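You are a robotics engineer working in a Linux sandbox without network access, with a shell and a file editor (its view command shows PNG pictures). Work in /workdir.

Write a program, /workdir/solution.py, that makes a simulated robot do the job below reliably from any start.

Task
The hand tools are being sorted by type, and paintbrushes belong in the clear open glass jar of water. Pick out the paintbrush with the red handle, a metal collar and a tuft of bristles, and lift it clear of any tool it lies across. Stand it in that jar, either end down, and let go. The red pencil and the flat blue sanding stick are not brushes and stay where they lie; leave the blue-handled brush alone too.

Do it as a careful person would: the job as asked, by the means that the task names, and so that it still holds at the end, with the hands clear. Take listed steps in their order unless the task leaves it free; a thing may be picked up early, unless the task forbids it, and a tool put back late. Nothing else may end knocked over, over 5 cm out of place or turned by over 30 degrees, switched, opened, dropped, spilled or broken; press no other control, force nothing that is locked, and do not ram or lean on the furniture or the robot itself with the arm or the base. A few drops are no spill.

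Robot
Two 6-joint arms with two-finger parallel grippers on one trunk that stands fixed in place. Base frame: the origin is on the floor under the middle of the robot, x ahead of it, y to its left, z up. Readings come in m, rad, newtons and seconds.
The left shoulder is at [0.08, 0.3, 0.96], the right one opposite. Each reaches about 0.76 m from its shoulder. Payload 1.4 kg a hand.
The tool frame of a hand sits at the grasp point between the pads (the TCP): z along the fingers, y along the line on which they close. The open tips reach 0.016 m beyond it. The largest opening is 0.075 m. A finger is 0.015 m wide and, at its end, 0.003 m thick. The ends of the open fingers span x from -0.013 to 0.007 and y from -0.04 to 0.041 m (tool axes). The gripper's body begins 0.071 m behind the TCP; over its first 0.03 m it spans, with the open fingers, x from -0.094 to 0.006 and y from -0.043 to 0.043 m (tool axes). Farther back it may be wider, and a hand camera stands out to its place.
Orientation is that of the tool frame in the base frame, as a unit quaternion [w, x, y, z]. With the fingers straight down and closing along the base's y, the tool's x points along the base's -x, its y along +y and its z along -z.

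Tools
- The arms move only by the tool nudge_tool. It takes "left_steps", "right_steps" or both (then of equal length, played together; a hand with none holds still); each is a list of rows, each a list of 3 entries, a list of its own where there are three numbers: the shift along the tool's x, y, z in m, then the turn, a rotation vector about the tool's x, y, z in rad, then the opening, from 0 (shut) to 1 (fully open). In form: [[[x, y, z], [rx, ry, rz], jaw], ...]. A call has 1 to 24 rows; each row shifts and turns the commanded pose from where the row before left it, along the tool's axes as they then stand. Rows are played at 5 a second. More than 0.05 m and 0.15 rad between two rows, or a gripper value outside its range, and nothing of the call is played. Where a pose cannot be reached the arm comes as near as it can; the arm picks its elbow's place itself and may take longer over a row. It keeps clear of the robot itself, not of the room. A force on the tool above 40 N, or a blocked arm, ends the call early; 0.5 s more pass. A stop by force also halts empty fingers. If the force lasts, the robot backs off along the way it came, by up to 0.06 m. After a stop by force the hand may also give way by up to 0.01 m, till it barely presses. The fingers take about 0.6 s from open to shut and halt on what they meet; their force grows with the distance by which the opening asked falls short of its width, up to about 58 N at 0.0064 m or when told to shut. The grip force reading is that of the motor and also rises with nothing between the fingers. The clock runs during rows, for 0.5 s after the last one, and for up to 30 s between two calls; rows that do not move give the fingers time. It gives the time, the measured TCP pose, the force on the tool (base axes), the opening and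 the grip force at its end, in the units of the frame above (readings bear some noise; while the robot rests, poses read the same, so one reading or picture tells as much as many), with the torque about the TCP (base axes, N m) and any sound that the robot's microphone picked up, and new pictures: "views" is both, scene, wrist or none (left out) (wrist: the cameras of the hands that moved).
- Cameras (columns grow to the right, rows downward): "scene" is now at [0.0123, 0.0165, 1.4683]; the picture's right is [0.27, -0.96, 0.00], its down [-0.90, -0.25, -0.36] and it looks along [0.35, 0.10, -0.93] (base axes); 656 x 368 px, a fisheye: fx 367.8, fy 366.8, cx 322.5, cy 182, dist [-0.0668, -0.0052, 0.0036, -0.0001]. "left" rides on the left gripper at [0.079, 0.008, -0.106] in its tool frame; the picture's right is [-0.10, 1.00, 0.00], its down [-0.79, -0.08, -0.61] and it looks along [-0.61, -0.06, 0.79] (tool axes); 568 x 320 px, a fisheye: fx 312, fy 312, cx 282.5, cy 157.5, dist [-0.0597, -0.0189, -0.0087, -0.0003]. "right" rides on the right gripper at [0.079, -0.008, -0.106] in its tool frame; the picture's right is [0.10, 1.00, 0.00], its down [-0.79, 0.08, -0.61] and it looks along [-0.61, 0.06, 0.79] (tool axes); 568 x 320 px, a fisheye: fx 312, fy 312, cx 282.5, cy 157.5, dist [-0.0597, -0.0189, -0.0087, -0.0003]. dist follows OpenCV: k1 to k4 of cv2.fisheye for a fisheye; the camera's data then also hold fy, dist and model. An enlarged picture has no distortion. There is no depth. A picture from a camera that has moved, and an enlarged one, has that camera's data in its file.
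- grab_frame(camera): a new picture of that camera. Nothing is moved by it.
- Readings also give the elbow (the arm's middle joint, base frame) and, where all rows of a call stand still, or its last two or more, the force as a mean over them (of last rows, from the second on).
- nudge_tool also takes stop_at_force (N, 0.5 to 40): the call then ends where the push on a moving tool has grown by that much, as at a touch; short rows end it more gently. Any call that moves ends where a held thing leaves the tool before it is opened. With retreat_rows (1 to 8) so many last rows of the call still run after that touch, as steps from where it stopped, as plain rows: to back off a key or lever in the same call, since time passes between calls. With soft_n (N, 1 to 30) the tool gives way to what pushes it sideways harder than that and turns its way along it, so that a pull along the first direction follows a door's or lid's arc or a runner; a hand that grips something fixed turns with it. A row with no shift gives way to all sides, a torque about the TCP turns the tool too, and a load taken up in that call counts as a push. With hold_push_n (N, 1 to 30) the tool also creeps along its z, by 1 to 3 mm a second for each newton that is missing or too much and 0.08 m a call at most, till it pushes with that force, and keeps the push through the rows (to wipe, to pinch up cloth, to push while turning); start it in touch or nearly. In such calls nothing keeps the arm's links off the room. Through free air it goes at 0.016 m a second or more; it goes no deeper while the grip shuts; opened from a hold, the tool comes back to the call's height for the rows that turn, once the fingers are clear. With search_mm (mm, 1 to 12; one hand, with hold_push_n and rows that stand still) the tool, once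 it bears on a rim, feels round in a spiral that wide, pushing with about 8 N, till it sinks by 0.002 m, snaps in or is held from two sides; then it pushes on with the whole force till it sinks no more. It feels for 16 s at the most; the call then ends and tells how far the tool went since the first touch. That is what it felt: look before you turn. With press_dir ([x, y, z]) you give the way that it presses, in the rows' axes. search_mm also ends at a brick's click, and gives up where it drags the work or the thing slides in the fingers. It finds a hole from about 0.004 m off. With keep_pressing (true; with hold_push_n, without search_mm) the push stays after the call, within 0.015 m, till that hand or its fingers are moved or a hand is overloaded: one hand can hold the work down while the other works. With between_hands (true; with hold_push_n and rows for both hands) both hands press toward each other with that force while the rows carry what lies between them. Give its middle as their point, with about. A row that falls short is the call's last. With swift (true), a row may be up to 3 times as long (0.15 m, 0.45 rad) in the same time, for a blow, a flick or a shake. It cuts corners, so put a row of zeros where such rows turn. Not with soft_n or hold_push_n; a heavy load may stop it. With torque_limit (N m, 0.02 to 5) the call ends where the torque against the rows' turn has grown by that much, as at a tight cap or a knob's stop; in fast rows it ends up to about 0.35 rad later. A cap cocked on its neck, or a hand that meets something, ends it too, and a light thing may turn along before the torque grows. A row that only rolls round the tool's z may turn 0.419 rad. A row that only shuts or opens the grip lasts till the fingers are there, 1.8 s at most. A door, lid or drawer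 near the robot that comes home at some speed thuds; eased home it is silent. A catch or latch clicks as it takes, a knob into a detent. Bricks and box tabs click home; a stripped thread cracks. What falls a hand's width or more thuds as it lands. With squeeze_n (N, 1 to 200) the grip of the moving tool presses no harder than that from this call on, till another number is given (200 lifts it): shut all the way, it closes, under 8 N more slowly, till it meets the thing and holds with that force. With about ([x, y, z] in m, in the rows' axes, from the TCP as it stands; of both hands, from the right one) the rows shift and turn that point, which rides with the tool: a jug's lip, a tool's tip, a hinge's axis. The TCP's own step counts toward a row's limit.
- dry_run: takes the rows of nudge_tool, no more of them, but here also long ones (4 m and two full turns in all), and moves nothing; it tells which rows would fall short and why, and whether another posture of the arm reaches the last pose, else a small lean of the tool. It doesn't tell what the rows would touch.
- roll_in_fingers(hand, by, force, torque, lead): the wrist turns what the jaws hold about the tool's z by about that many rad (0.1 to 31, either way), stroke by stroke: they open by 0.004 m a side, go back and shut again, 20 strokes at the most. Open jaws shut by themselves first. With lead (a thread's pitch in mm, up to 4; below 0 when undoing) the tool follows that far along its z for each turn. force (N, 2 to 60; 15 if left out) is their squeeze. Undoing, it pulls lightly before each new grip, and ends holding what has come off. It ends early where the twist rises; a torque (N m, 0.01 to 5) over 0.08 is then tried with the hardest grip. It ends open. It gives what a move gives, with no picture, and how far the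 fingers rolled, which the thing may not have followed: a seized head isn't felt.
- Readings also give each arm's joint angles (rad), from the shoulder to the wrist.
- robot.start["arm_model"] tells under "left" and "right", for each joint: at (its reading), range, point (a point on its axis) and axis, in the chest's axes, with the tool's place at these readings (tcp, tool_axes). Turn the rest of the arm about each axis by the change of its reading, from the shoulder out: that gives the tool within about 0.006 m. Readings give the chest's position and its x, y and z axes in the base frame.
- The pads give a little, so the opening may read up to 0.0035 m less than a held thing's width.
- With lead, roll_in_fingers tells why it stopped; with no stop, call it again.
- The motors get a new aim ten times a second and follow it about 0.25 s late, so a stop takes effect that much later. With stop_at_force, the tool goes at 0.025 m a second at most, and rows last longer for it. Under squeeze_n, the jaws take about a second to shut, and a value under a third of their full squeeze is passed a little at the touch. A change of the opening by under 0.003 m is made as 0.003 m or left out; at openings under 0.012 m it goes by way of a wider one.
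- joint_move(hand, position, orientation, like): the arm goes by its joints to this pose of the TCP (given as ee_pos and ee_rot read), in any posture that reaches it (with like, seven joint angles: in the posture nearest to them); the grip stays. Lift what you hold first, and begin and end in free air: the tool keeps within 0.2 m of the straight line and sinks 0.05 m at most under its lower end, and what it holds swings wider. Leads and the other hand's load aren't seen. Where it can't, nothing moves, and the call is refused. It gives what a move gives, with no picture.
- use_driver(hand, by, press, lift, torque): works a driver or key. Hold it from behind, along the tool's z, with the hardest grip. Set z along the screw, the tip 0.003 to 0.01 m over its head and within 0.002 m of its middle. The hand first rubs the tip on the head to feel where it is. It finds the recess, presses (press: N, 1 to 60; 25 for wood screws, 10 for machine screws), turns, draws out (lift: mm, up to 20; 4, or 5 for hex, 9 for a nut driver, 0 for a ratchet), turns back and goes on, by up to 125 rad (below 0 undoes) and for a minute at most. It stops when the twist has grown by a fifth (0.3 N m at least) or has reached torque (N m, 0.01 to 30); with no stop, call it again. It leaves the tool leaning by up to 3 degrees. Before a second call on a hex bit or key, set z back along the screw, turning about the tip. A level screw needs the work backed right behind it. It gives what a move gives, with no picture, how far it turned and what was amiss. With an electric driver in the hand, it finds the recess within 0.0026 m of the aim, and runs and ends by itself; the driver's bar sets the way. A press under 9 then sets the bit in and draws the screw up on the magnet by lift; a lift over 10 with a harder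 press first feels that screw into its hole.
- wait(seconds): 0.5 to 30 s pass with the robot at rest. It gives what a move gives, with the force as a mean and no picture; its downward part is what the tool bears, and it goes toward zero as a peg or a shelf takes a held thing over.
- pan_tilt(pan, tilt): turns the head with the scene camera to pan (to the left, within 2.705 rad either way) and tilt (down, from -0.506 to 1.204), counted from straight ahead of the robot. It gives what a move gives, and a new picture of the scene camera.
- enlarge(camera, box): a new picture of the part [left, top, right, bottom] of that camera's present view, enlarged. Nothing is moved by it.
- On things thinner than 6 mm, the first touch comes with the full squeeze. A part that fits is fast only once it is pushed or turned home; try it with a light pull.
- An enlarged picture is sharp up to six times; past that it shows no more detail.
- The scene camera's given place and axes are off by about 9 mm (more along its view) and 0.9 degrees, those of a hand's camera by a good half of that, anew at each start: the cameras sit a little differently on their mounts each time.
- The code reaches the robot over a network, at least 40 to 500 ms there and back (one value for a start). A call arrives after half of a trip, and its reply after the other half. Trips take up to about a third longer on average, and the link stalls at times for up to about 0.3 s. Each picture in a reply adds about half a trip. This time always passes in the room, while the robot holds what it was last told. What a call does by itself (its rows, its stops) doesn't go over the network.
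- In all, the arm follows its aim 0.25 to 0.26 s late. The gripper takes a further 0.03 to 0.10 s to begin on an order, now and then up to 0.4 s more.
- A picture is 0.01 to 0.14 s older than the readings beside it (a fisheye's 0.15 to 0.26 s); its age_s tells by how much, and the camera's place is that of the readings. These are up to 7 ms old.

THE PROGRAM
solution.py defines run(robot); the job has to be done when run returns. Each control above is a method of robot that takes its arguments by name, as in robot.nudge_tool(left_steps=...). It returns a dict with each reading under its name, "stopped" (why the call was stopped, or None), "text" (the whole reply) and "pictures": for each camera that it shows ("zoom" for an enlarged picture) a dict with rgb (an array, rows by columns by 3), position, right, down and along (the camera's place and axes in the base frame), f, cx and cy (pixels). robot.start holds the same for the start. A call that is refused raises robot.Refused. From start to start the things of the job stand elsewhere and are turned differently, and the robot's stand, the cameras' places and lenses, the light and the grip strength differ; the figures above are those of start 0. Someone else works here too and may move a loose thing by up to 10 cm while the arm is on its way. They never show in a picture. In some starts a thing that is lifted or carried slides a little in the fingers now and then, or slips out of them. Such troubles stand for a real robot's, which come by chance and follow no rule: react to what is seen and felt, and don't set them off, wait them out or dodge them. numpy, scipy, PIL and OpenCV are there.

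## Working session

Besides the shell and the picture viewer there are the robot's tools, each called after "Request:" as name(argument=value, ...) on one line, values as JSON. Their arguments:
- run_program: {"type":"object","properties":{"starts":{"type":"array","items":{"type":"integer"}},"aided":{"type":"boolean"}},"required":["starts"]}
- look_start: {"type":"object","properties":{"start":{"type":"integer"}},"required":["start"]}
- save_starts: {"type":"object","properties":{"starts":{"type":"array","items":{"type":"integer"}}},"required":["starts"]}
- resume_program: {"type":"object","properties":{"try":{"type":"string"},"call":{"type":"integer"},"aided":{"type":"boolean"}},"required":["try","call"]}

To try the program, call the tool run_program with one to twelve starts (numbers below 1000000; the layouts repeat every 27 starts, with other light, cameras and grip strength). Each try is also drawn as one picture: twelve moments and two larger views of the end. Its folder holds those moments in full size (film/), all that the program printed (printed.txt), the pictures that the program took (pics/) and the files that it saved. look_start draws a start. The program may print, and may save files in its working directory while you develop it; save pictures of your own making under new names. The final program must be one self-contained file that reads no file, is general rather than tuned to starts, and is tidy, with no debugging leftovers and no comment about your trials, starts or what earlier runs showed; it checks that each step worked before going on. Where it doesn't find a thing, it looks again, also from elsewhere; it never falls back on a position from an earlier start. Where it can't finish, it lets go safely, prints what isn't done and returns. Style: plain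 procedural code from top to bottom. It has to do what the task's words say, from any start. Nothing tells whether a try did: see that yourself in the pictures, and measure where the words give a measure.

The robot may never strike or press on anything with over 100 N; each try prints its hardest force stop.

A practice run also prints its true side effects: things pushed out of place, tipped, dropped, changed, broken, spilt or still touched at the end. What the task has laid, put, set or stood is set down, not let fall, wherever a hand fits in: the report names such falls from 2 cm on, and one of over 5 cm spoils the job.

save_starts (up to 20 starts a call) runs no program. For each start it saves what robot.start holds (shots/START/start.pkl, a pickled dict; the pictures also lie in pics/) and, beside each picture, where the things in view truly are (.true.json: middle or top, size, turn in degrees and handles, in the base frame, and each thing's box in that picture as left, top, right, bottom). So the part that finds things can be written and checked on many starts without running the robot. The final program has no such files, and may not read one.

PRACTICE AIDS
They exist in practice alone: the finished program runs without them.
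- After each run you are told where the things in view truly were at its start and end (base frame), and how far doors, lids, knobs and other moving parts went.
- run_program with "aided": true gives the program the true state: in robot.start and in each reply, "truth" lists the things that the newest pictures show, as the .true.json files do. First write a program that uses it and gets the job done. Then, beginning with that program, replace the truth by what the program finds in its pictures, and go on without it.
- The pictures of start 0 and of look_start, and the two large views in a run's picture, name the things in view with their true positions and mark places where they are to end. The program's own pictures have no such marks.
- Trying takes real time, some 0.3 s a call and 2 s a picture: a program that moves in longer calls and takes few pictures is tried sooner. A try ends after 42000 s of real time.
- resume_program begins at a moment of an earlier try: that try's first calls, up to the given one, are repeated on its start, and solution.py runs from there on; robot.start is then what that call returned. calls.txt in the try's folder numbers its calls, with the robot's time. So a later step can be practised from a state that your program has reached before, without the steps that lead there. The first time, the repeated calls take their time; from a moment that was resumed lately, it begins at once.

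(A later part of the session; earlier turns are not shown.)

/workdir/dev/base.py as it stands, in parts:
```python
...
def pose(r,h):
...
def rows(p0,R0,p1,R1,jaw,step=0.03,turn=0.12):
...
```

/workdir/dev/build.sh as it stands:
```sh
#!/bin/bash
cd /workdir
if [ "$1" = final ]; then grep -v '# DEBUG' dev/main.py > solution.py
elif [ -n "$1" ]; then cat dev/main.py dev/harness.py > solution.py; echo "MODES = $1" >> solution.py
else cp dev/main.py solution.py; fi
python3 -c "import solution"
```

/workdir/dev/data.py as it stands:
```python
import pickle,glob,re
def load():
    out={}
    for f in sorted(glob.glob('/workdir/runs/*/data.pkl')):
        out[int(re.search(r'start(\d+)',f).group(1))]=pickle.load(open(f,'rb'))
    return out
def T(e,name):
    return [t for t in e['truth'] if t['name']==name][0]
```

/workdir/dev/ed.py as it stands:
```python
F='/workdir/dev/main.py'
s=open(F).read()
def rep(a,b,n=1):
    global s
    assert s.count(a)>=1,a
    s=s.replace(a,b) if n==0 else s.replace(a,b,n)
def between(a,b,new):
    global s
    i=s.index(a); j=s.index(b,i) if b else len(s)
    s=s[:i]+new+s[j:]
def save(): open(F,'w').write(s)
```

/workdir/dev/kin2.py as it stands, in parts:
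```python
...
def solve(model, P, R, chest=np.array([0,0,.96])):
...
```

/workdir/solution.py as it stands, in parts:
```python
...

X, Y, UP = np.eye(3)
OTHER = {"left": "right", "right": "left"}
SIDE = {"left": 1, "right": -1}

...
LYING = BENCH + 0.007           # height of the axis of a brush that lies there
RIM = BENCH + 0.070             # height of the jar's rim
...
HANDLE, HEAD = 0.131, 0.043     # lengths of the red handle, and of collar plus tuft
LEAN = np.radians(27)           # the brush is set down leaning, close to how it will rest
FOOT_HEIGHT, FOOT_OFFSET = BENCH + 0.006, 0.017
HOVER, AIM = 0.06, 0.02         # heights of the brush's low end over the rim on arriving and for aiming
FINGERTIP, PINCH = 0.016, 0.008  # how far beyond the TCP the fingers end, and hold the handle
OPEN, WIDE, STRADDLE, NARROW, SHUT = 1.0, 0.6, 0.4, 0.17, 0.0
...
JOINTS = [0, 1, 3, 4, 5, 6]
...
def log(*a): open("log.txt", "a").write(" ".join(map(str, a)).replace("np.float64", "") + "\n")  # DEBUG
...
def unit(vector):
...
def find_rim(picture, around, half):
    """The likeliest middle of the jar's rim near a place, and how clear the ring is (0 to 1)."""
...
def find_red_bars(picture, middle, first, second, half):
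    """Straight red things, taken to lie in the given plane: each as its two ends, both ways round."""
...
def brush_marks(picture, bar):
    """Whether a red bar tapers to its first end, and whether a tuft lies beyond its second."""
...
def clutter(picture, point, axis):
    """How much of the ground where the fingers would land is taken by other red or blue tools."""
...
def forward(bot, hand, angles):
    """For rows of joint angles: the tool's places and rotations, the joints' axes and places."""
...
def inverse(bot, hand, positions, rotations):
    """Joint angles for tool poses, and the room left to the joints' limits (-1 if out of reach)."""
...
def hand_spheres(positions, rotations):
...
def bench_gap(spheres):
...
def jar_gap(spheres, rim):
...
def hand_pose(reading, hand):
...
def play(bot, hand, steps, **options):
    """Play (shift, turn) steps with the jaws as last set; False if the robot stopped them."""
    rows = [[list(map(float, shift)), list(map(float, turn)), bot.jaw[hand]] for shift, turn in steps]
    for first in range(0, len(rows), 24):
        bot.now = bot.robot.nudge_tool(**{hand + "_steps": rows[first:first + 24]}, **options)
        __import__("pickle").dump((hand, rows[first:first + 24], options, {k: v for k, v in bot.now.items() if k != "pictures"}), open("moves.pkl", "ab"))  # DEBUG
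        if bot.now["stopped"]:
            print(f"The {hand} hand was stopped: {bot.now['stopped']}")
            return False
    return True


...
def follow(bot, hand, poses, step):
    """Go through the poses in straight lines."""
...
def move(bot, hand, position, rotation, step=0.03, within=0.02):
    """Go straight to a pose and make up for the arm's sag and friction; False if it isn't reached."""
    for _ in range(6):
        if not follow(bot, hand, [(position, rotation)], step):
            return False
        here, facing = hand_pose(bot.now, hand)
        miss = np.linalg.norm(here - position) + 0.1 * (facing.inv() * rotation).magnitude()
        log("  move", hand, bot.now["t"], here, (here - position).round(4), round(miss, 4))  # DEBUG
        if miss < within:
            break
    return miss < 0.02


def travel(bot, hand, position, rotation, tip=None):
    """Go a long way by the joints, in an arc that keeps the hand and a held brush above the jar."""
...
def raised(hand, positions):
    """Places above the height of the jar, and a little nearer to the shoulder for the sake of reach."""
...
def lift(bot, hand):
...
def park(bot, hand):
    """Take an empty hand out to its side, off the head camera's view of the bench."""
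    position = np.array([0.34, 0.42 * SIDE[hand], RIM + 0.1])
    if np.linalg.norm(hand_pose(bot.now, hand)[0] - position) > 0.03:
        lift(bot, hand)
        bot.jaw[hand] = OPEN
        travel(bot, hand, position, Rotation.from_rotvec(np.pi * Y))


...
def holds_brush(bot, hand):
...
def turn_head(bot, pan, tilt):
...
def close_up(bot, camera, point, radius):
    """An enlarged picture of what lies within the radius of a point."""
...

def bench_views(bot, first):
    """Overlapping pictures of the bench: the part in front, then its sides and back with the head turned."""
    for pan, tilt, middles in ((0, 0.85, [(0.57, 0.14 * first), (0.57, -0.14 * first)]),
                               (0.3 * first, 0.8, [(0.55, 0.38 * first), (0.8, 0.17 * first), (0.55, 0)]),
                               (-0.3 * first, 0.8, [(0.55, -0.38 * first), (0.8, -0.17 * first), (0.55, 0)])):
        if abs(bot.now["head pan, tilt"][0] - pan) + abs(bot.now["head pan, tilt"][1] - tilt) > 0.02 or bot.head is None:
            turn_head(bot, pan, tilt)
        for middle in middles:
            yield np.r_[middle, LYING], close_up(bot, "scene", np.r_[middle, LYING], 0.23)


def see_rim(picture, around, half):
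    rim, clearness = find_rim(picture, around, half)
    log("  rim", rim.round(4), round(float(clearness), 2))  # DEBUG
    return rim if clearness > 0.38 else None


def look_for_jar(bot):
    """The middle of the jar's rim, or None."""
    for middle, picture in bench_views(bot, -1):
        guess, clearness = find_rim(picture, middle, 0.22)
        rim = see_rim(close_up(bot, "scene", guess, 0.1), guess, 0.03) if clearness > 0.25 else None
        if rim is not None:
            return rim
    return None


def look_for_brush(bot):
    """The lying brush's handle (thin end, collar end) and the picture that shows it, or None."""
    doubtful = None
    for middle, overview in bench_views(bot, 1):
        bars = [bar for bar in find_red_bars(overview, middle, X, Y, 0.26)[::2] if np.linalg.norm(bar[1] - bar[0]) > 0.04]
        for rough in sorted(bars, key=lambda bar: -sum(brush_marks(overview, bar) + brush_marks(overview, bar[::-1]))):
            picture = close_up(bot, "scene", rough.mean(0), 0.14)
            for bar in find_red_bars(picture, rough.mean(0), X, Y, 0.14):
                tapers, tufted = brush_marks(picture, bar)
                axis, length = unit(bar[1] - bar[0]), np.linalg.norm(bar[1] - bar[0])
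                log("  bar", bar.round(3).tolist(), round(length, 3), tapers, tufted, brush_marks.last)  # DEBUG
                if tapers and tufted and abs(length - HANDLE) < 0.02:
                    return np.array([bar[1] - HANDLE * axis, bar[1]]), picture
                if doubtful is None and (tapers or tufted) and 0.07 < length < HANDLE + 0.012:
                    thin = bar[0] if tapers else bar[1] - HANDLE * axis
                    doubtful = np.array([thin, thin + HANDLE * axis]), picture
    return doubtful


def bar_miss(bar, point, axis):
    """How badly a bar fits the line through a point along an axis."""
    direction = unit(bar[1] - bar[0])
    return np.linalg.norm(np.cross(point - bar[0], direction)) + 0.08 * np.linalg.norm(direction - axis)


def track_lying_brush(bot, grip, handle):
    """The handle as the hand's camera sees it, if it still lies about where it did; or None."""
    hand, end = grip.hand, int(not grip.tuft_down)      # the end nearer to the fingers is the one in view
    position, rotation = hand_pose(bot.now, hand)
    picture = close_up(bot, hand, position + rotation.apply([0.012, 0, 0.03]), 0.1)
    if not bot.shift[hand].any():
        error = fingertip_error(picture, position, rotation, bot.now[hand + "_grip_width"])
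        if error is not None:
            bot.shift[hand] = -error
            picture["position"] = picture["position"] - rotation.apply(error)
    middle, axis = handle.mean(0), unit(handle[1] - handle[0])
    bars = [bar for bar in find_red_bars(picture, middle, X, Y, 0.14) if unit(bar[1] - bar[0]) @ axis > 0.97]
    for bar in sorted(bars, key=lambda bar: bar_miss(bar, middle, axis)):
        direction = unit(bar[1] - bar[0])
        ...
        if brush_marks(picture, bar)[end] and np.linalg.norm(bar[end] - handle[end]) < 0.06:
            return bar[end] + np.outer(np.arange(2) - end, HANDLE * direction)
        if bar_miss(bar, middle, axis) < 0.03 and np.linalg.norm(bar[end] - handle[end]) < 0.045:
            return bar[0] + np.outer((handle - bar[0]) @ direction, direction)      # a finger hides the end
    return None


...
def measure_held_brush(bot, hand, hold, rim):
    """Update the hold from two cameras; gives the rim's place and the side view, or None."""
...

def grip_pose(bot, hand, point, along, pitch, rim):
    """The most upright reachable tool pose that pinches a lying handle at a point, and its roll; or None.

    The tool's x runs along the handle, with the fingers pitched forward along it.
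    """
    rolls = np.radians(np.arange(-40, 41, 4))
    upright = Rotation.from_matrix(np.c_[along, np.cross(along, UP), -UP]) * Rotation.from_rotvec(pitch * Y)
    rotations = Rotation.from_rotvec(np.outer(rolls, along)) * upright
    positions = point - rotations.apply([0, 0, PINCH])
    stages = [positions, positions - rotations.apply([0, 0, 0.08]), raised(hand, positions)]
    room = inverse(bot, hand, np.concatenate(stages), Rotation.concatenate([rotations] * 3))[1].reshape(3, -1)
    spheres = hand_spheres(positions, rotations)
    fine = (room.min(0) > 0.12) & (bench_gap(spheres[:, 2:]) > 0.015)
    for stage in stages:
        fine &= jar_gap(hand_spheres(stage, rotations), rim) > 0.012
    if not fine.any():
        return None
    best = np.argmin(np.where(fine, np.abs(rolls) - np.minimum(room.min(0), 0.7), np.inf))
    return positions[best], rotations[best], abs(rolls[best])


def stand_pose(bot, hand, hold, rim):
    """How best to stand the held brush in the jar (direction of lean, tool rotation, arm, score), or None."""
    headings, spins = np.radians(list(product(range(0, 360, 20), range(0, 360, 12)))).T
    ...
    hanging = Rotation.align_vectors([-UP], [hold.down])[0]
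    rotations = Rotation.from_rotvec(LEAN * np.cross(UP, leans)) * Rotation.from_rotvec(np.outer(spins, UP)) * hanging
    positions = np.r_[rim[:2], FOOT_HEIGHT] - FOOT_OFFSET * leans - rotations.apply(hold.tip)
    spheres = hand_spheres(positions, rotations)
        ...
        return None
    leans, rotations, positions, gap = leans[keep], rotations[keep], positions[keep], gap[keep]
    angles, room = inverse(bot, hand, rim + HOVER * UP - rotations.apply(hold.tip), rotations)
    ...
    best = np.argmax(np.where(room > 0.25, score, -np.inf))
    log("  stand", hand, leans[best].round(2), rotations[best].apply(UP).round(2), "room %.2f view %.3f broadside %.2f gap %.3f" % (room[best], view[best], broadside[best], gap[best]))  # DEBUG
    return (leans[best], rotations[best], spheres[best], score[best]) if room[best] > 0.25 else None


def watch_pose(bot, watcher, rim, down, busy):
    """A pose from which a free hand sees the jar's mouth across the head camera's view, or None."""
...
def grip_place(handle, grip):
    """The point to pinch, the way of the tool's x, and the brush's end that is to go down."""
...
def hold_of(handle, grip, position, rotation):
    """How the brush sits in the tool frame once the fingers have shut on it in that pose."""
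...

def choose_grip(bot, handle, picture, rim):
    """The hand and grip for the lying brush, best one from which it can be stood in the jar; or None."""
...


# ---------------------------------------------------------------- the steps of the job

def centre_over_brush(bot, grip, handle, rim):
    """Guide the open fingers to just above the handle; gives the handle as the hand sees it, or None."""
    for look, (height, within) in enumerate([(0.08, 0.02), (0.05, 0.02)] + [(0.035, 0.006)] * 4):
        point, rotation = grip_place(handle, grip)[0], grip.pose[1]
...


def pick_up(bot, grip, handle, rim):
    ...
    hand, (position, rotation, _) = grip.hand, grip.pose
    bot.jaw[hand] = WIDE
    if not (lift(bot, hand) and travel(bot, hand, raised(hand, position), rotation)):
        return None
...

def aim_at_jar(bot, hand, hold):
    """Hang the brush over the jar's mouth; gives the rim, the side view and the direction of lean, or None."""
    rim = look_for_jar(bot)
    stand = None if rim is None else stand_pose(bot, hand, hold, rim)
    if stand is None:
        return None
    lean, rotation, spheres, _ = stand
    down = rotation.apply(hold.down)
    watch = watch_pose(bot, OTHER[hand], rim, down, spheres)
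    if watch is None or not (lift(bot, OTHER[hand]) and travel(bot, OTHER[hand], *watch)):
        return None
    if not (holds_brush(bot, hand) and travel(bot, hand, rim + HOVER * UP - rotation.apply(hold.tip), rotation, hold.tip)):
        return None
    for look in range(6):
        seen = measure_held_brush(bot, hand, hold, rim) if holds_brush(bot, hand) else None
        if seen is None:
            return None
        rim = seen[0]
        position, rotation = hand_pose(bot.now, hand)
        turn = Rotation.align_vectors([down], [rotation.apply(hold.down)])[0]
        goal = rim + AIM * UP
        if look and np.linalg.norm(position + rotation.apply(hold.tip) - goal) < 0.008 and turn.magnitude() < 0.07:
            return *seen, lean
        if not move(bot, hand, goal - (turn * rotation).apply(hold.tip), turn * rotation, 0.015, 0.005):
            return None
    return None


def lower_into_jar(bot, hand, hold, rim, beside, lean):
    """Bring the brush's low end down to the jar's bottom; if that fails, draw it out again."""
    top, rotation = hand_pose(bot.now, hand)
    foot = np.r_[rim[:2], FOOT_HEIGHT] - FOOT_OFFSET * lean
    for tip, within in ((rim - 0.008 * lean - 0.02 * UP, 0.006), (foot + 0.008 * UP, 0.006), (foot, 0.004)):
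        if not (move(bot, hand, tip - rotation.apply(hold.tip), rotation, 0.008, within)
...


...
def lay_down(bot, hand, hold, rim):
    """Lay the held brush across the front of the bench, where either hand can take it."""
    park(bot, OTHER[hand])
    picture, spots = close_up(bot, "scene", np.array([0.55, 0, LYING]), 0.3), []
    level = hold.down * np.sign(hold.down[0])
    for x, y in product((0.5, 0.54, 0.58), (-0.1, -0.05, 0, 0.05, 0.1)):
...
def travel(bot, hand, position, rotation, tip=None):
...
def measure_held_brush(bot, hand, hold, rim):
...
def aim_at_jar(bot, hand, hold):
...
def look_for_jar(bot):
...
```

```bash
cd /workdir/dev; python3 - <<'E'
from ed import *
between('def inverse(','def hand_spheres','''def inverse(bot, hand, positions, rotations):
    """Joint angles for tool poses, and the room left to a joint's limit or a straight elbow (-1 if out of reach)."""
    model = bot.robot.start["arm_model"][hand]
    low, high = np.array(model["range"])[JOINTS].T
    angles = np.tile(np.array(model["at"])[JOINTS], (len(positions), 1))
    for _ in range(30):
        tcp, tool, axes, points = forward(bot, hand, angles)
        error = np.c_[positions - tcp, 0.2 * (rotations * tool.inv()).as_rotvec()]
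        rates = np.stack([np.c_[np.cross(axis, tcp - point), 0.2 * axis] for axis, point in zip(axes, points)], 1)
        change = np.linalg.solve(rates @ rates.transpose(0, 2, 1) + 1e-4 * np.eye(6), rates @ error[..., None])[..., 0]
        angles = np.clip(angles + change / np.maximum(1, np.abs(change).max(1, keepdims=True) / 0.4), low, high)
    upper, lower, span = np.linalg.norm([points[2] - points[1], points[3] - points[2], points[3] - points[1]], axis=2)
    room = np.minimum(np.minimum(angles - low, high - angles).min(1), 13 * (upper + lower - span))
    return angles, np.where(np.linalg.norm(error, axis=1) < 0.001, room, -1)


''')
save()
E
./build.sh; cat > t5.py <<'E'
import sys; sys.path.insert(0,'/workdir')
from solution import *; import solution as S
import pickle,time,json,glob
np.set_printoptions(precision=2,suppress=True,linewidth=220)
st=pickle.load(open('../shots/0/start.pkl','rb'))
bot=SimpleNamespace(robot=SimpleNamespace(start=st),now=st,failed=[])
rolls=np.radians(np.arange(-8,29,4))
for x in (0.57,0.62):
  for y in (0.048,0.098,0.148):
    for s in (1,-1):
      point=np.array([x,y+0.043*s,LYING]); along=-s*Y
      upright = Rotation.from_matrix(np.c_[along, np.cross(along, UP), -UP]) * Rotation.from_rotvec(0.35 * Y)
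      rotations = Rotation.from_rotvec(np.outer(rolls*s, along)) * upright
      positions = point - rotations.apply([0, 0, PINCH])
      stages = [positions, positions - rotations.apply([0, 0, 0.1]), raised('left', positions)]
      room = inverse(bot, 'left', np.concatenate(stages), Rotation.concatenate([rotations] * 3))[1].reshape(3, -1)
      if s==1: print(x,y,s,rotations[-1].apply(UP)); print(room)
E
python3 t5.py; for k in 0 1 2 3; do python3 - <<E
import json
t=json.load(open('/workdir/shots/$k/pics/000_scene.true.json'))
t=t if isinstance(t,list) else t.get('things',t)
print([(a['name'],a.get('centre'),a.get('turn_deg',a.get('turn'))) for a in t])
E
done
```

```text
0.57 0.048 1 [ 0.44 -0.34 -0.83]
[[-1.    0.01  0.2   0.26  0.26  0.26  0.26  0.26  0.27  0.27]
 [-1.   -1.   -1.    0.25  0.33  0.33  0.32  0.32  0.32  0.32]
 [-1.   -1.    0.11  0.26  0.28  0.28  0.28  0.28  0.28  0.28]]
0.57 0.098 1 [ 0.44 -0.34 -0.83]
[[-1.    0.07  0.27  0.37  0.37  0.36  0.36  0.37  0.37  0.37]
 [-1.   -1.   -1.    0.25  0.44  0.44  0.43  0.43  0.43  0.43]
 [-1.   -1.    0.1   0.25  0.38  0.38  0.38  0.38  0.38  0.38]]
0.57 0.148 1 [ 0.44 -0.34 -0.83]
[[-1.    0.08  0.28  0.47  0.47  0.47  0.47  0.47  0.47  0.47]
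 [-1.   -1.   -1.    0.2   0.39  0.55  0.55  0.55  0.55  0.55]
 [-1.   -1.    0.07  0.22  0.35  0.47  0.49  0.49  0.49  0.49]]
0.62 0.048 1 [ 0.44 -0.34 -0.83]
[[-1.   -1.   -1.   -1.   -1.    0.16  0.28  0.29  0.29  0.29]
 [-1.   -1.   -1.   -1.   -1.    0.2   0.34  0.34  0.34  0.34]
 [-1.   -1.   -1.   -1.    0.    0.19  0.3   0.3   0.3   0.3 ]]
0.62 0.098 1 [ 0.44 -0.34 -0.83]
[[-1.   -1.   -1.   -1.    0.03  0.23  0.38  0.38  0.38  0.38]
 [-1.   -1.   -1.   -1.   -1.    0.23  0.44  0.44  0.44  0.44]
 [-1.   -1.   -1.   -1.    0.05  0.25  0.39  0.39  0.39  0.39]]
0.62 0.148 1 [ 0.44 -0.34 -0.83]
[[-1.   -1.   -1.   -1.    0.04  0.24  0.44  0.47  0.47  0.47]
 [-1.   -1.   -1.   -1.   -1.    0.19  0.48  0.54  0.55  0.55]
 [-1.   -1.   -1.   -1.    0.06  0.25  0.44  0.49  0.49  0.49]]
[('red paintbrush', [0.62, 0.098, 0.809], None), ('rinse jar', [0.549, -0.056, 0.836], None), ('pencil', [0.51, 0.12, 0.804], None), ('sanding stick', [0.62, 0.1, 0.803], None)]
[('red paintbrush', [0.57, 0.098, 0.809], None), ('rinse jar', [0.47, -0.061, 0.836], None), ('pencil', [0.46, 0.12, 0.804], None), ('sanding stick', [0.57, 0.1, 0.803], None), ('lilac tape piece', [0.812, -0.281, 0.807], None), ('lilac tape piece', [0.813, -0.33, 0.807], None), ('lilac tape piece', [0.811, -0.378, 0.807], None)]
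[('red paintbrush', [0.62, 0.148, 0.809], None), ('rinse jar', [0.675, -0.086, 0.836], None), ('pencil', [0.51, 0.17, 0.804], None), ('sanding stick', [0.62, 0.15, 0.803], None)]
[('red paintbrush', [0.62, 0.098, 0.809], None), ('rinse jar', [0.506, -0.091, 0.836], None), ('pencil', [0.51, 0.12, 0.804], None), ('sanding stick', [0.62, 0.1, 0.803], None)]
```

```bash
cd /workdir/dev; python3 - <<'E'
from ed import *
# refused calls, early end of hopeless moves
rep('''        bot.now = bot.robot.nudge_tool(**{hand + "_steps": rows[first:first + 24]}, **options)
''','''        try:
            bot.now = bot.robot.nudge_tool(**{hand + "_steps": rows[first:first + 24]}, **options)
        except bot.robot.Refused as refusal:
            print(f"A move of the {hand} hand was refused: {refusal}")
            return False
''')
rep('''    for _ in range(6):
        if not follow(bot, hand, [(position, rotation)], step):''','''    for repeat in range(6):
        if not follow(bot, hand, [(position, rotation)], step):''')
rep('''        if miss < within:
            break''','''        if miss < within or repeat and miss > 0.05:
            break''')

between('def bench_views(','def see_rim','''def bench_views(bot, first):
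    """Overlapping views of the bench (camera, middle, picture): from the head, then from each hand if both are free."""
    for pan, tilt, middles in ((0, 0.85, [(0.57, 0.14), (0.57, -0.14)]),
                               (0.3, 0.8, [(0.55, 0.38), (0.68, 0.17), (0.55, 0)]),
                               (-0.3, 0.8, [(0.55, -0.38), (0.68, -0.17), (0.55, 0)])):
        if bot.head is None or not np.allclose(bot.now["head pan, tilt"], [pan * first, tilt], atol=0.015):
            turn_head(bot, pan * first, tilt)
        for middle in np.c_[middles, np.full(len(middles), LYING)] * [1, first, 1]:
            yield "scene", middle, close_up(bot, "scene", middle, 0.23)
    for hand in OTHER if SHUT not in bot.jaw.values() else []:
        park(bot, OTHER[hand])
        inward = Rotation.from_rotvec(-SIDE[hand] * UP) * DOWNWARD
        if lift(bot, hand) and travel(bot, hand, np.array([0.5, 0.16 * SIDE[hand], RIM + 0.13]), inward):
            middle = np.array([0.58, 0, LYING])
            yield hand, middle, close_up(bot, hand, middle, 0.23)


''')
between('def look_for_jar(','def bar_miss','''def look_for_jar(bot):
    """The middle of the jar's rim, or None."""
    for camera, middle, picture in bench_views(bot, -1):
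        guess, clearness = find_rim(picture, middle, 0.22)
        rim = see_rim(close_up(bot, camera, guess, 0.1), guess, 0.03) if clearness > 0.25 else None
        if rim is not None:
            return rim
    return None


def look_for_brush(bot):
    """The lying brush's handle (thin end, collar end), its picture and whether it is beyond doubt; or None."""
    doubtful, longest = None, 0.04
    for camera, middle, overview in bench_views(bot, 1):
        bars = [bar for bar in find_red_bars(overview, middle, X, Y, 0.26)[::2] if np.linalg.norm(bar[1] - bar[0]) > 0.04]
        for rough in sorted(bars, key=lambda bar: -sum(brush_marks(overview, bar) + brush_marks(overview, bar[::-1]))):
            picture = close_up(bot, camera, rough.mean(0), 0.14)
            for bar in find_red_bars(picture, rough.mean(0), X, Y, 0.14):
                tapers, tufted = brush_marks(picture, bar)
                axis, length = unit(bar[1] - bar[0]), np.linalg.norm(bar[1] - bar[0])
                log("  bar", camera, bar.round(3).tolist(), round(length, 3), tapers, tufted, brush_marks.last)  # DEBUG
                thin = bar[1] - HANDLE * axis if tufted else bar[0]
                handle = np.array([thin, thin + HANDLE * axis])
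                if tapers and tufted and abs(length - HANDLE) < 0.02:
                    return handle, picture, True
                if (tufted or tapers and length > 0.07) and longest < length < HANDLE + 0.012:
                    doubtful, longest = (handle, picture, False), length
    return doubtful


''')
rep('''            return bar[end] + np.outer(np.arange(2) - end, HANDLE * direction)
        if bar_miss(bar, middle, axis) < 0.03 and''','''            grip.sure = True
            return bar[end] + np.outer(np.arange(2) - end, HANDLE * direction)
        if grip.sure and bar_miss(bar, middle, axis) < 0.03 and''')
rep('''X, Y, UP = np.eye(3)
''','''X, Y, UP = np.eye(3)
DOWNWARD = Rotation.from_rotvec(np.pi * Y)      # fingers straight down, the hand's camera looking ahead
''')
rep('travel(bot, hand, position, Rotation.from_rotvec(np.pi * Y))','travel(bot, hand, position, DOWNWARD)')

between('def grip_pose(','def stand_pose','''def grip_pose(bot, hand, point, along, pitch, rim):
    """The best reachable tool pose that pinches a lying handle at a point, and its cost; or None.

    The tool's x runs along the handle, with the fingers pitched forward along it. Rolling the hand
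    about the handle gains reach, but lifts one finger off the bench.
    """
    rolls = np.radians(np.arange(-32, 33, 4))
    upright = Rotation.from_matrix(np.c_[along, np.cross(along, UP), -UP]) * Rotation.from_rotvec(pitch * Y)
    rotations = Rotation.from_rotvec(np.outer(rolls, along)) * upright
    positions = point - rotations.apply([0, 0, PINCH])
    stages = [positions, positions - rotations.apply([0, 0, 0.1]), raised(hand, positions)]
    room = inverse(bot, hand, np.concatenate(stages), Rotation.concatenate([rotations] * 3))[1].reshape(3, -1).min(0)
    gap = np.min([jar_gap(hand_spheres(stage, rotations), rim) for stage in stages], 0)
    fine = (room > 0.1) & (gap > 0.02) & (bench_gap(hand_spheres(positions, rotations)[:, 2:]) > 0.015)
    cost = np.abs(rolls) + 5 * (np.abs(rolls) - 0.3).clip(0) + (0.3 - room).clip(0) + 15 * (0.045 - gap).clip(0)
    best = np.argmin(np.where(fine, cost, np.inf))
    return (positions[best], rotations[best], cost[best]) if fine[best] else None


''')
between('def choose_grip(','# ---------------------------------------------------------------- the steps','''def choose_grip(bot, handle, picture, sure, rim):
    """The hand and grip for the lying brush, best one from which it can be stood in the jar; or None."""
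    grips = []
    lengths = [(True, length) for length in (0.1, 0.115, 0.13, 0.145)] + [(False, 0.105), (False, 0.12)]
    for tuft_down, length in lengths:
        point, axis, _ = grip_place(handle, SimpleNamespace(tuft_down=tuft_down, length=length, flip=1))
        hindrance = 2 * clutter(picture, point, axis) + 5 * abs(length - 0.13) + 0.1 * (not tuft_down)
        for hand, flip, pitch in product(OTHER, (1, -1), np.radians([20, 5, -10, -25])):
            grip = SimpleNamespace(hand=hand, tuft_down=tuft_down, flip=flip, pitch=pitch, length=length, sure=sure)
            grip.pose = grip_pose(bot, hand, point, flip * axis, pitch, rim)
            if grip.pose is not None:
                grip.cost = grip.pose[2] + hindrance - 0.4 * flip * pitch + 0.1 * (flip < 0)
                grip.cost += 0.15 * bot.failed.count((hand, tuft_down, flip, pitch))
                grips.append(grip)
    best, lowest = None, np.inf
    for grip in sorted(grips, key=lambda grip: grip.cost):
        if grip.cost < lowest:
            stand = stand_pose(bot, grip.hand, hold_of(handle, grip, *grip.pose[:2]), rim)
            cost = grip.cost + (1.2 if stand is None else np.clip(2 - stand[2], 0, 0.8))
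            if cost < lowest:
                best, lowest = grip, cost
    return best


''')
rep('''    """How best to stand the held brush in the jar (direction of lean, tool rotation, arm, score), or None."""''',
    '''    """How best to stand the held brush in the jar (tool rotation, the arm's spheres, score), or None."""''')
rep('return (leans[best], rotations[best], spheres[best], score[best]) if','return (rotations[best], spheres[best], score[best]) if')
rep('''    leans, rotations, positions, gap = leans[keep], rotations[keep], positions[keep], gap[keep]''','''    rotations, positions, gap = rotations[keep], positions[keep], gap[keep]''')
rep('''log("  stand", hand, leans[best].round(2),''','''log("  stand", hand, leans[keep][best].round(2),''')
rep('enumerate([(0.08, 0.02), (0.05, 0.02)]','enumerate([(0.1, 0.02), (0.06, 0.02)]')
rep('''    bot.jaw[hand] = WIDE
''','''    park(bot, OTHER[hand])
    bot.jaw[hand] = WIDE
''')
between('def aim_at_jar(','def lower_into_jar','''def aim_at_jar(bot, hand, hold):
    """Hang the brush over the jar's mouth; gives the rim, the side view and the direction of lean, or None."""
    rim = look_for_jar(bot)
    stand = None if rim is None else stand_pose(bot, hand, hold, rim)
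    if stand is None:
        return None
    rotation, spheres, _ = stand
    planned = rotation.apply(hold.down)
    watch = watch_pose(bot, OTHER[hand], rim, planned, spheres)
    if not (watch and travel(bot, hand, rim + HOVER * UP - rotation.apply(hold.tip), rotation, hold.tip)
            and holds_brush(bot, hand) and travel(bot, OTHER[hand], *watch)):
        return None
    for look in range(6):
        seen = measure_held_brush(bot, hand, hold, rim) if holds_brush(bot, hand) else None
        position, rotation = hand_pose(bot.now, hand)
        down = rotation.apply(hold.down)
        if seen is None or down @ planned < np.cos(np.radians(22)):
            return None
        rim, lean, tilt = seen[0], unit(-down * [1, 1, 0]), LEAN - np.arccos(-down[2])
        if look and np.linalg.norm(position + rotation.apply(hold.tip) - rim - AIM * UP) < 0.008 and abs(tilt) < 0.08:
            return *seen, lean
        if abs(tilt) > 0.06:
            rotation = Rotation.from_rotvec(tilt * np.cross(UP, lean)) * rotation
        goals = np.array([rim + AIM * UP, foot_place(rim, lean)]) - rotation.apply(hold.tip)
        if inverse(bot, hand, goals, rotation)[1].min() < 0.1 or not move(bot, hand, goals[0], rotation, 0.015, 0.005):
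            return None
    return None


''')
rep('''    foot = np.r_[rim[:2], FOOT_HEIGHT] - FOOT_OFFSET * lean
''','''    foot = foot_place(rim, lean)
''')
rep('''    positions = np.r_[rim[:2], FOOT_HEIGHT] - FOOT_OFFSET * leans - rotations.apply(hold.tip)''','''    positions = foot_place(rim, leans) - rotations.apply(hold.tip)''')
rep('''def stand_pose(''','''def foot_place(rim, lean):
    """Where on the jar's bottom the low end of a brush that leans this way is to stand."""
    return np.r_[rim[:2], FOOT_HEIGHT] - FOOT_OFFSET * lean


def stand_pose(''')
rep('''        rim = look_for_jar(bot)
        if attempt and''','''        bot.shift["scene"] = np.zeros(3)
        rim = look_for_jar(bot)
        if attempt and''')
save()
E
./build.sh; cat > t3.py <<'E'
import sys; sys.path.insert(0,'/workdir')
from solution import *; import solution as S
from data import *; import pickle,time,json
np.set_printoptions(precision=3,suppress=True,linewidth=200)
S.log=lambda *a: L.append(" ".join(map(str,a))); L=[]
D=load(); st=pickle.load(open('../shots/0/start.pkl','rb'))
for k,d in D.items():
    bot=SimpleNamespace(robot=SimpleNamespace(start=st),now=st,head=d['scene']['pic'],failed=[])
    P=d['brush']['pic']; c=np.array(T(d['scene'],'red paintbrush')['centre']); rim=np.r_[T(d['scene'],'rinse jar')['centre'][:2],RIM]
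    h=[b for b in find_red_bars(P,c*[1,1,0]+LYING*UP,X,Y,0.2) if all(brush_marks(P,b))][0]
    t=time.time(); g=choose_grip(bot,h,P,True,rim); t1=time.time()-t
    hold=hold_of(h,g,*g.pose[:2])
    s=stand_pose(bot,g.hand,hold,rim)
    watch_pose(bot,OTHER[g.hand],rim,s[0].apply(hold.down),s[1])
    print(k,c[:2],rim[:2],g.hand,g.tuft_down,g.flip,np.degrees(g.pitch).round(),round(g.pose[2],2),g.length,g.pose[1].apply(UP),'%.1fs'%t1,L[-2][8:],L[-1][8:])
E
python3 t3.py
```

```text
28 [0.57  0.098] [ 0.47  -0.061] left True 1 20.0 0.09 0.13 [ 0.065 -0.342 -0.937] 2.5s left [0.94 0.34 0.  ] [ 0.31 -0.87 -0.38] room 0.80 view 0.035 broadside 0.86 gap 0.041 right [60. 28.] room 0.75 view 0.058 crossing 0.80 apart 0.139
29 [0.62  0.148] [ 0.675 -0.086] left True 1 20.0 0.28 0.13 [ 0.268 -0.335 -0.903] 2.5s left [0.17 0.98 0.  ] [ 0.74 -0.66 -0.12] room 0.44 view 0.031 broadside 0.79 gap 0.031 right [50. 20.] room 0.79 view 0.058 crossing 0.53 apart 0.156
30 [0.62  0.098] [ 0.506 -0.091] left True 1 20.0 0.74 0.13 [ 0.32  -0.343 -0.883] 2.6s left [0.77 0.64 0.  ] [ 0.36 -0.9  -0.23] room 0.79 view 0.035 broadside 0.84 gap 0.040 right [70. 20.] room 0.65 view 0.058 crossing 0.82 apart 0.172
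31 [0.62  0.148] [ 0.481 -0.055] left True 1 20.0 0.21 0.13 [ 0.201 -0.339 -0.919] 2.5s left [0.94 0.34 0.  ] [ 0.31 -0.87 -0.38] room 0.71 view 0.036 broadside 0.87 gap 0.041 right [60. 28.] room 0.75 view 0.058 crossing 0.80 apart 0.139
32 [0.62  0.148] [ 0.589 -0.162] left True 1 20.0 0.34 0.13 [ 0.257 -0.344 -0.903] 2.5s left [0.17 0.98 0.  ] [ 0.74 -0.66 -0.12] room 0.86 view 0.022 broadside 0.72 gap 0.031 right [60. 28.] room 0.43 view 0.058 crossing 0.73 apart 0.142
33 [0.57  0.098] [ 0.553 -0.217] left True 1 20.0 0.1 0.13 [ 0.061 -0.343 -0.937] 2.4s left [0.5  0.87 0.  ] [ 0.57 -0.81 -0.17] room 0.42 view 0.030 broadside 0.78 gap 0.040 right [60. 28.] room 0.38 view 0.058 crossing 0.81 apart 0.149
34 [0.62  0.148] [0.508 0.01 ] left True 1 20.0 0.36 0.13 [ 0.259 -0.342 -0.903] 2.4s left [0.94 0.34 0.  ] [ 0.45 -0.76 -0.46] room 0.69 view 0.036 broadside 0.89 gap 0.041 right [70. 20.] room 0.87 view 0.058 crossing 0.84 apart 0.157
35 [0.57  0.148] [ 0.551 -0.137] left True 1 20.0 0.07 0.13 [ 0.069 -0.341 -0.937] 2.4s left [0.5  0.87 0.  ] [ 0.69 -0.68 -0.26] room 0.91 view 0.028 broadside 0.80 gap 0.040 right [70. 20.] room 0.46 view 0.058 crossing 0.79 apart 0.175
36 [0.57  0.098] [ 0.474 -0.151] left True 1 20.0 0.13 0.13 [ 0.07  -0.341 -0.937] 2.4s left [0.77 0.64 0.  ] [ 0.2  -0.97 -0.14] room 0.69 view 0.033 broadside 0.81 gap 0.035 right [60. 28.] room 0.59 view 0.058 crossing 0.81 apart 0.151
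38 [0.62  0.098] [ 0.618 -0.084] left True 1 20.0 0.65 0.13 [ 0.319 -0.344 -0.883] 2.5s left [0.17 0.98 0.  ] [ 0.74 -0.66 -0.12] room 0.82 view 0.030 broadside 0.77 gap 0.031 right [70. 20.] room 0.37 view 0.058 crossing 0.72 apart 0.173
39 [0.57  0.098] [ 0.466 -0.135] left True 1 20.0 0.07 0.13 [ 0.069 -0.341 -0.937] 2.5s left [0.77 0.64 0.  ] [ 0.2  -0.97 -0.14] room 0.67 view 0.033 broadside 0.81 gap 0.035 right [60. 36.] room 0.47 view 0.058 crossing 0.82 apart 0.125
40 [0.62  0.098] [ 0.685 -0.021] left True 1 20.0 0.28 0.13 [ 0.265 -0.338 -0.903] 2.5s left [0.17 0.98 0.  ] [ 0.74 -0.66 -0.12] room 0.57 view 0.032 broadside 0.82 gap 0.031 right [50. 20.] room 0.62 view 0.058 crossing 0.47 apart 0.156
```

Request:
run_program(starts=[68,69,70,71,72,73,74,75,76,77,78,79])

```text
start 68: the program ran to its end; ended at 92 s after 54 calls; force stops 0; side effects: none; picture: runs/012_start68/film.png
truly, at the start (base frame, m): red paintbrush middle [0.57, 0.098, 0.809], turned -90.0 degrees; rinse jar middle [0.594, -0.176, 0.836], turned -103.0 degrees; pencil middle [0.46, 0.12, 0.804], turned -80.0 degrees; sanding stick middle [0.57, 0.1, 0.803], turned -20.0 degrees; lilac tape piece middle [0.812, -0.281, 0.807], its own corners [[0.79, -0.264, 0.813], [0.791, -0.3, 0.812], [0.836, -0.298, 0.806], [0.834, -0.262, 0.806]], 100% lying open; lilac tape piece middle [0.813, -0.33, 0.807], its own corners [[0.793, -0.31, 0.812], [0.79, -0.346, 0.813], [0.835, -0.35, 0.806], [0.837, -0.314, 0.806]], 100% lying open; lilac tape piece middle [0.811, -0.378, 0.807], its own corners [[0.789, -0.361, 0.813], [0.79, -0.397, 0.813], [0.835, -0.395, 0.806], [0.833, -0.359, 0.806]], 100% lying open
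truly, at the end (base frame, m): red paintbrush middle [0.606, -0.155, 0.873], turned -119.0 degrees; rinse jar middle [0.594, -0.176, 0.836], turned -103.0 degrees; pencil middle [0.46, 0.12, 0.804], turned -80.0 degrees; sanding stick middle [0.57, 0.1, 0.803], turned -20.0 degrees
truly, parts that move: holder arm turns from -100 (shut) to 100 (open) degrees: 0 at the start, 0 to 0 on the way, 0 at the end; tweezers leg turns from 4 (shut) to 0 (open) degrees: 4.2 at the start, 4.2 to 4.2 on the way, 4.2 at the end; airbrush power button slides from 0 (shut) to 2 (open) mm: -0 at the start, -0 to -0 on the way, -0 at the end; airbrush trigger slides from 0 (shut) to 4 (open) mm: -0 at the start, -0 to -0 on the way, -0 at the end
The red brush stands in the jar.

start 69: the program ran to its end; ended at 83 s after 55 calls; force stops 0; side effects: none; picture: runs/012_start69/film.png
truly, at the start (base frame, m): red paintbrush middle [0.62, 0.148, 0.809], turned -90.0 degrees; rinse jar middle [0.628, -0.044, 0.836], turned 12.0 degrees; pencil middle [0.51, 0.17, 0.804], turned -80.0 degrees; sanding stick middle [0.62, 0.15, 0.803], turned -20.0 degrees
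truly, at the end (base frame, m): red paintbrush middle [0.639, -0.023, 0.873], turned -117.0 degrees; rinse jar middle [0.628, -0.044, 0.836], turned 12.0 degrees; pencil middle [0.51, 0.17, 0.804], turned -80.0 degrees; sanding stick middle [0.62, 0.15, 0.803], turned -20.0 degrees
truly, parts that move: tweezers leg turns from 4 (shut) to 0 (open) degrees: 4.2 at the start, 4.2 to 4.2 on the way, 4.2 at the end; airbrush power button slides from 0 (shut) to 2 (open) mm: -0 at the start, -0 to -0 on the way, -0 at the end
The red brush stands in the jar.

start 70: the program ran to its end; ended at 71 s after 51 calls; force stops 0; side effects: none; picture: runs/012_start70/film.png
truly, at the start (base frame, m): red paintbrush middle [0.62, 0.098, 0.809], turned -90.0 degrees; rinse jar middle [0.521, -0.148, 0.836], turned 0.0 degrees; pencil middle [0.51, 0.12, 0.804], turned -80.0 degrees; sanding stick middle [0.62, 0.1, 0.803], turned -20.0 degrees
truly, at the end (base frame, m): red paintbrush middle [0.537, -0.13, 0.873], turned -130.0 degrees; rinse jar middle [0.521, -0.148, 0.836], turned 0.0 degrees; pencil middle [0.51, 0.12, 0.804], turned -80.0 degrees
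The red brush stands in the jar.

start 71: the program ran to its end; ended at 74 s after 52 calls; force stops 0; side effects: none; picture: runs/012_start71/film.png
truly, at the start (base frame, m): red paintbrush middle [0.57, 0.048, 0.809], turned -90.0 degrees; rinse jar middle [0.525, -0.174, 0.836], turned 27.0 degrees; pencil middle [0.46, 0.07, 0.804], turned -80.0 degrees; sanding stick middle [0.57, 0.05, 0.803], turned -20.0 degrees; lilac tape piece middle [0.812, -0.331, 0.807], its own corners [[0.79, -0.314, 0.813], [0.791, -0.35, 0.812], [0.836, -0.348, 0.806], [0.834, -0.312, 0.806]], 100% lying open; lilac tape piece middle [0.813, -0.38, 0.807], its own corners [[0.793, -0.36, 0.812], [0.79, -0.396, 0.813], [0.835, -0.4, 0.806], [0.837, -0.364, 0.806]], 100% lying open; lilac tape piece middle [0.811, -0.428, 0.807], its own corners [[0.789, -0.411, 0.813], [0.79, -0.447, 0.813], [0.835, -0.445, 0.806], [0.833, -0.409, 0.806]], 100% lying open; white dish middle [0.755, 0.55, 0.812], turned -90.0 degrees
truly, at the end (base frame, m): red paintbrush middle [0.54, -0.155, 0.873], turned -131.0 degrees; rinse jar middle [0.525, -0.174, 0.836], turned 27.0 degrees; pencil middle [0.46, 0.07, 0.804], turned -80.0 degrees
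truly, parts that move: tweezers leg turns from 4 (shut) to 0 (open) degrees: 4.2 at the start, 4.2 to 4.2 on the way, 4.2 at the end
The red brush stands in the jar.

start 72: the program ran to its end; ended at 84 s after 53 calls; force stops 0; side effects: none; picture: runs/012_start72/film.png
truly, at the start (base frame, m): red paintbrush middle [0.62, 0.098, 0.809], turned -90.0 degrees; rinse jar middle [0.586, -0.053, 0.836], turned 107.0 degrees; pencil middle [0.51, 0.12, 0.804], turned -80.0 degrees; sanding stick middle [0.62, 0.1, 0.803], turned -20.0 degrees
truly, at the end (base frame, m): red paintbrush middle [0.6, -0.033, 0.873], turned -124.0 degrees; rinse jar middle [0.586, -0.053, 0.836], turned 107.0 degrees; pencil middle [0.51, 0.12, 0.804], turned -80.0 degrees
truly, parts that move: tweezers leg turns from 4 (shut) to 0 (open) degrees: 4.2 at the start, 4.2 to 4.2 on the way, 4.2 at the end
The red brush stands in the jar.

start 73: the program ran to its end; ended at 75 s after 53 calls; force stops 0; side effects: none; picture: runs/012_start73/film.png
truly, at the start (base frame, m): red paintbrush middle [0.57, 0.148, 0.809], turned -90.0 degrees; rinse jar middle [0.56, -0.011, 0.836], turned -16.0 degrees; pencil middle [0.46, 0.17, 0.804], turned -80.0 degrees; sanding stick middle [0.57, 0.15, 0.803], turned -20.0 degrees; lilac tape piece middle [0.811, -0.328, 0.807], its own corners [[0.789, -0.311, 0.813], [0.79, -0.347, 0.813], [0.835, -0.345, 0.806], [0.833, -0.309, 0.806]], 100% lying open; lilac tape piece middle [0.813, -0.28, 0.807], its own corners [[0.793, -0.26, 0.812], [0.79, -0.296, 0.813], [0.835, -0.3, 0.806], [0.837, -0.264, 0.806]], 100% lying open
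truly, at the end (base frame, m): red paintbrush middle [0.578, 0.005, 0.873], turned -139.0 degrees; rinse jar middle [0.56, -0.011, 0.836], turned -16.0 degrees; pencil middle [0.46, 0.17, 0.804], turned -80.0 degrees; sanding stick middle [0.571, 0.148, 0.803], turned -20.0 degrees
truly, parts that move: tweezers leg turns from 4 (shut) to 0 (open) degrees: 4.2 at the start, 4.2 to 4.2 on the way, 4.2 at the end
The red brush stands in the jar.

start 74: the program ran to its end; ended at 76 s after 52 calls; force stops 0; side effects: none; picture: runs/012_start74/film.png
truly, at the start (base frame, m): red paintbrush middle [0.62, 0.148, 0.809], turned -90.0 degrees; rinse jar middle [0.523, -0.125, 0.836], turned 42.0 degrees; pencil middle [0.51, 0.17, 0.804], turned -80.0 degrees; sanding stick middle [0.62, 0.15, 0.803], turned -20.0 degrees
truly, at the end (base frame, m): red paintbrush middle [0.543, -0.112, 0.873], turned -148.0 degrees; rinse jar middle [0.523, -0.125, 0.836], turned 42.0 degrees; pencil middle [0.51, 0.17, 0.804], turned -80.0 degrees; sanding stick middle [0.62, 0.15, 0.803], turned -20.0 degrees
The red brush stands in the jar.

start 75: the program ran to its end; ended at 78 s after 53 calls; force stops 0; side effects: none; picture: runs/012_start75/film.png
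truly, at the start (base frame, m): red paintbrush middle [0.62, 0.098, 0.809], turned -90.0 degrees; rinse jar middle [0.526, -0.171, 0.836], turned 4.0 degrees; pencil middle [0.51, 0.12, 0.804], turned -80.0 degrees; sanding stick middle [0.62, 0.1, 0.803], turned -20.0 degrees
truly, at the end (base frame, m): red paintbrush middle [0.535, -0.149, 0.873], turned -115.0 degrees; rinse jar middle [0.526, -0.171, 0.836], turned 4.0 degrees; pencil middle [0.51, 0.12, 0.804], turned -80.0 degrees
The red brush stands in the jar.

start 76: the program ran to its end; ended at 69 s after 52 calls; force stops 0; side effects: none; picture: runs/012_start76/film.png
truly, at the start (base frame, m): red paintbrush middle [0.62, 0.098, 0.809], turned -90.0 degrees; rinse jar middle [0.625, -0.192, 0.836], turned -148.0 degrees; pencil middle [0.51, 0.12, 0.804], turned -80.0 degrees; sanding stick middle [0.62, 0.1, 0.803], turned -20.0 degrees
truly, at the end (base frame, m): red paintbrush middle [0.616, -0.169, 0.873], turned -70.0 degrees; rinse jar middle [0.625, -0.192, 0.836], turned -148.0 degrees; pencil middle [0.51, 0.12, 0.804], turned -80.0 degrees
truly, parts that move: airbrush trigger slides from 0 (shut) to 4 (open) mm: -0 at the start, -0 to -0 on the way, -0 at the end; tweezers leg turns from 4 (shut) to 0 (open) degrees: 4.2 at the start, 4.2 to 4.2 on the way, 4.2 at the end; airbrush power button slides from 0 (shut) to 2 (open) mm: -0 at the start, -0 to -0 on the way, -0 at the end
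The red brush stands in the jar.

start 77: the program ran to its end; ended at 76 s after 52 calls; force stops 0; side effects: none; picture: runs/012_start77/film.png
truly, at the start (base frame, m): red paintbrush middle [0.62, 0.098, 0.809], turned -90.0 degrees; rinse jar middle [0.5, -0.055, 0.836], turned -17.0 degrees; pencil middle [0.51, 0.12, 0.804], turned -80.0 degrees; sanding stick middle [0.62, 0.1, 0.803], turned -20.0 degrees
truly, at the end (base frame, m): red paintbrush middle [0.52, -0.042, 0.873], turned -146.0 degrees; rinse jar middle [0.5, -0.055, 0.836], turned -17.0 degrees; pencil middle [0.51, 0.12, 0.804], turned -80.0 degrees
The red brush stands in the jar.

start 78: the program ran to its end; ended at 76 s after 53 calls; force stops 0; side effects: none; picture: runs/012_start78/film.png
truly, at the start (base frame, m): red paintbrush middle [0.62, 0.148, 0.809], turned -90.0 degrees; rinse jar middle [0.616, -0.04, 0.836], turned 74.0 degrees; pencil middle [0.51, 0.17, 0.804], turned -80.0 degrees; sanding stick middle [0.62, 0.15, 0.803], turned -20.0 degrees
truly, at the end (base frame, m): red paintbrush middle [0.623, -0.017, 0.873], turned -111.0 degrees; rinse jar middle [0.616, -0.04, 0.836], turned 74.0 degrees; pencil middle [0.51, 0.17, 0.804], turned -80.0 degrees; sanding stick middle [0.62, 0.15, 0.803], turned -20.0 degrees
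truly, parts that move: tweezers leg turns from 4 (shut) to 0 (open) degrees: 4.2 at the start, 4.2 to 4.2 on the way, 4.2 at the end
The red brush stands in the jar.

start 79: the program ran to its end; ended at 86 s after 58 calls; force stops 0; side effects: none; picture: runs/012_start79/film.png
truly, at the start (base frame, m): red paintbrush middle [0.57, 0.098, 0.809], turned -90.0 degrees; rinse jar middle [0.489, -0.172, 0.836], turned 176.0 degrees; pencil middle [0.46, 0.12, 0.804], turned -80.0 degrees; sanding stick middle [0.57, 0.1, 0.803], turned -20.0 degrees; lilac tape piece middle [0.812, -0.281, 0.807], its own corners [[0.79, -0.264, 0.813], [0.791, -0.3, 0.812], [0.836, -0.298, 0.806], [0.834, -0.262, 0.806]], 100% lying open; lilac tape piece middle [0.811, -0.378, 0.807], its own corners [[0.789, -0.361, 0.813], [0.79, -0.397, 0.813], [0.835, -0.395, 0.806], [0.833, -0.359, 0.806]], 100% lying open
truly, at the end (base frame, m): red paintbrush middle [0.511, -0.162, 0.873], turned -157.0 degrees; rinse jar middle [0.489, -0.172, 0.836], turned 176.0 degrees; pencil middle [0.46, 0.12, 0.804], turned -80.0 degrees; sanding stick middle [0.57, 0.1, 0.803], turned -20.0 degrees
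The red brush stands in the jar.
```

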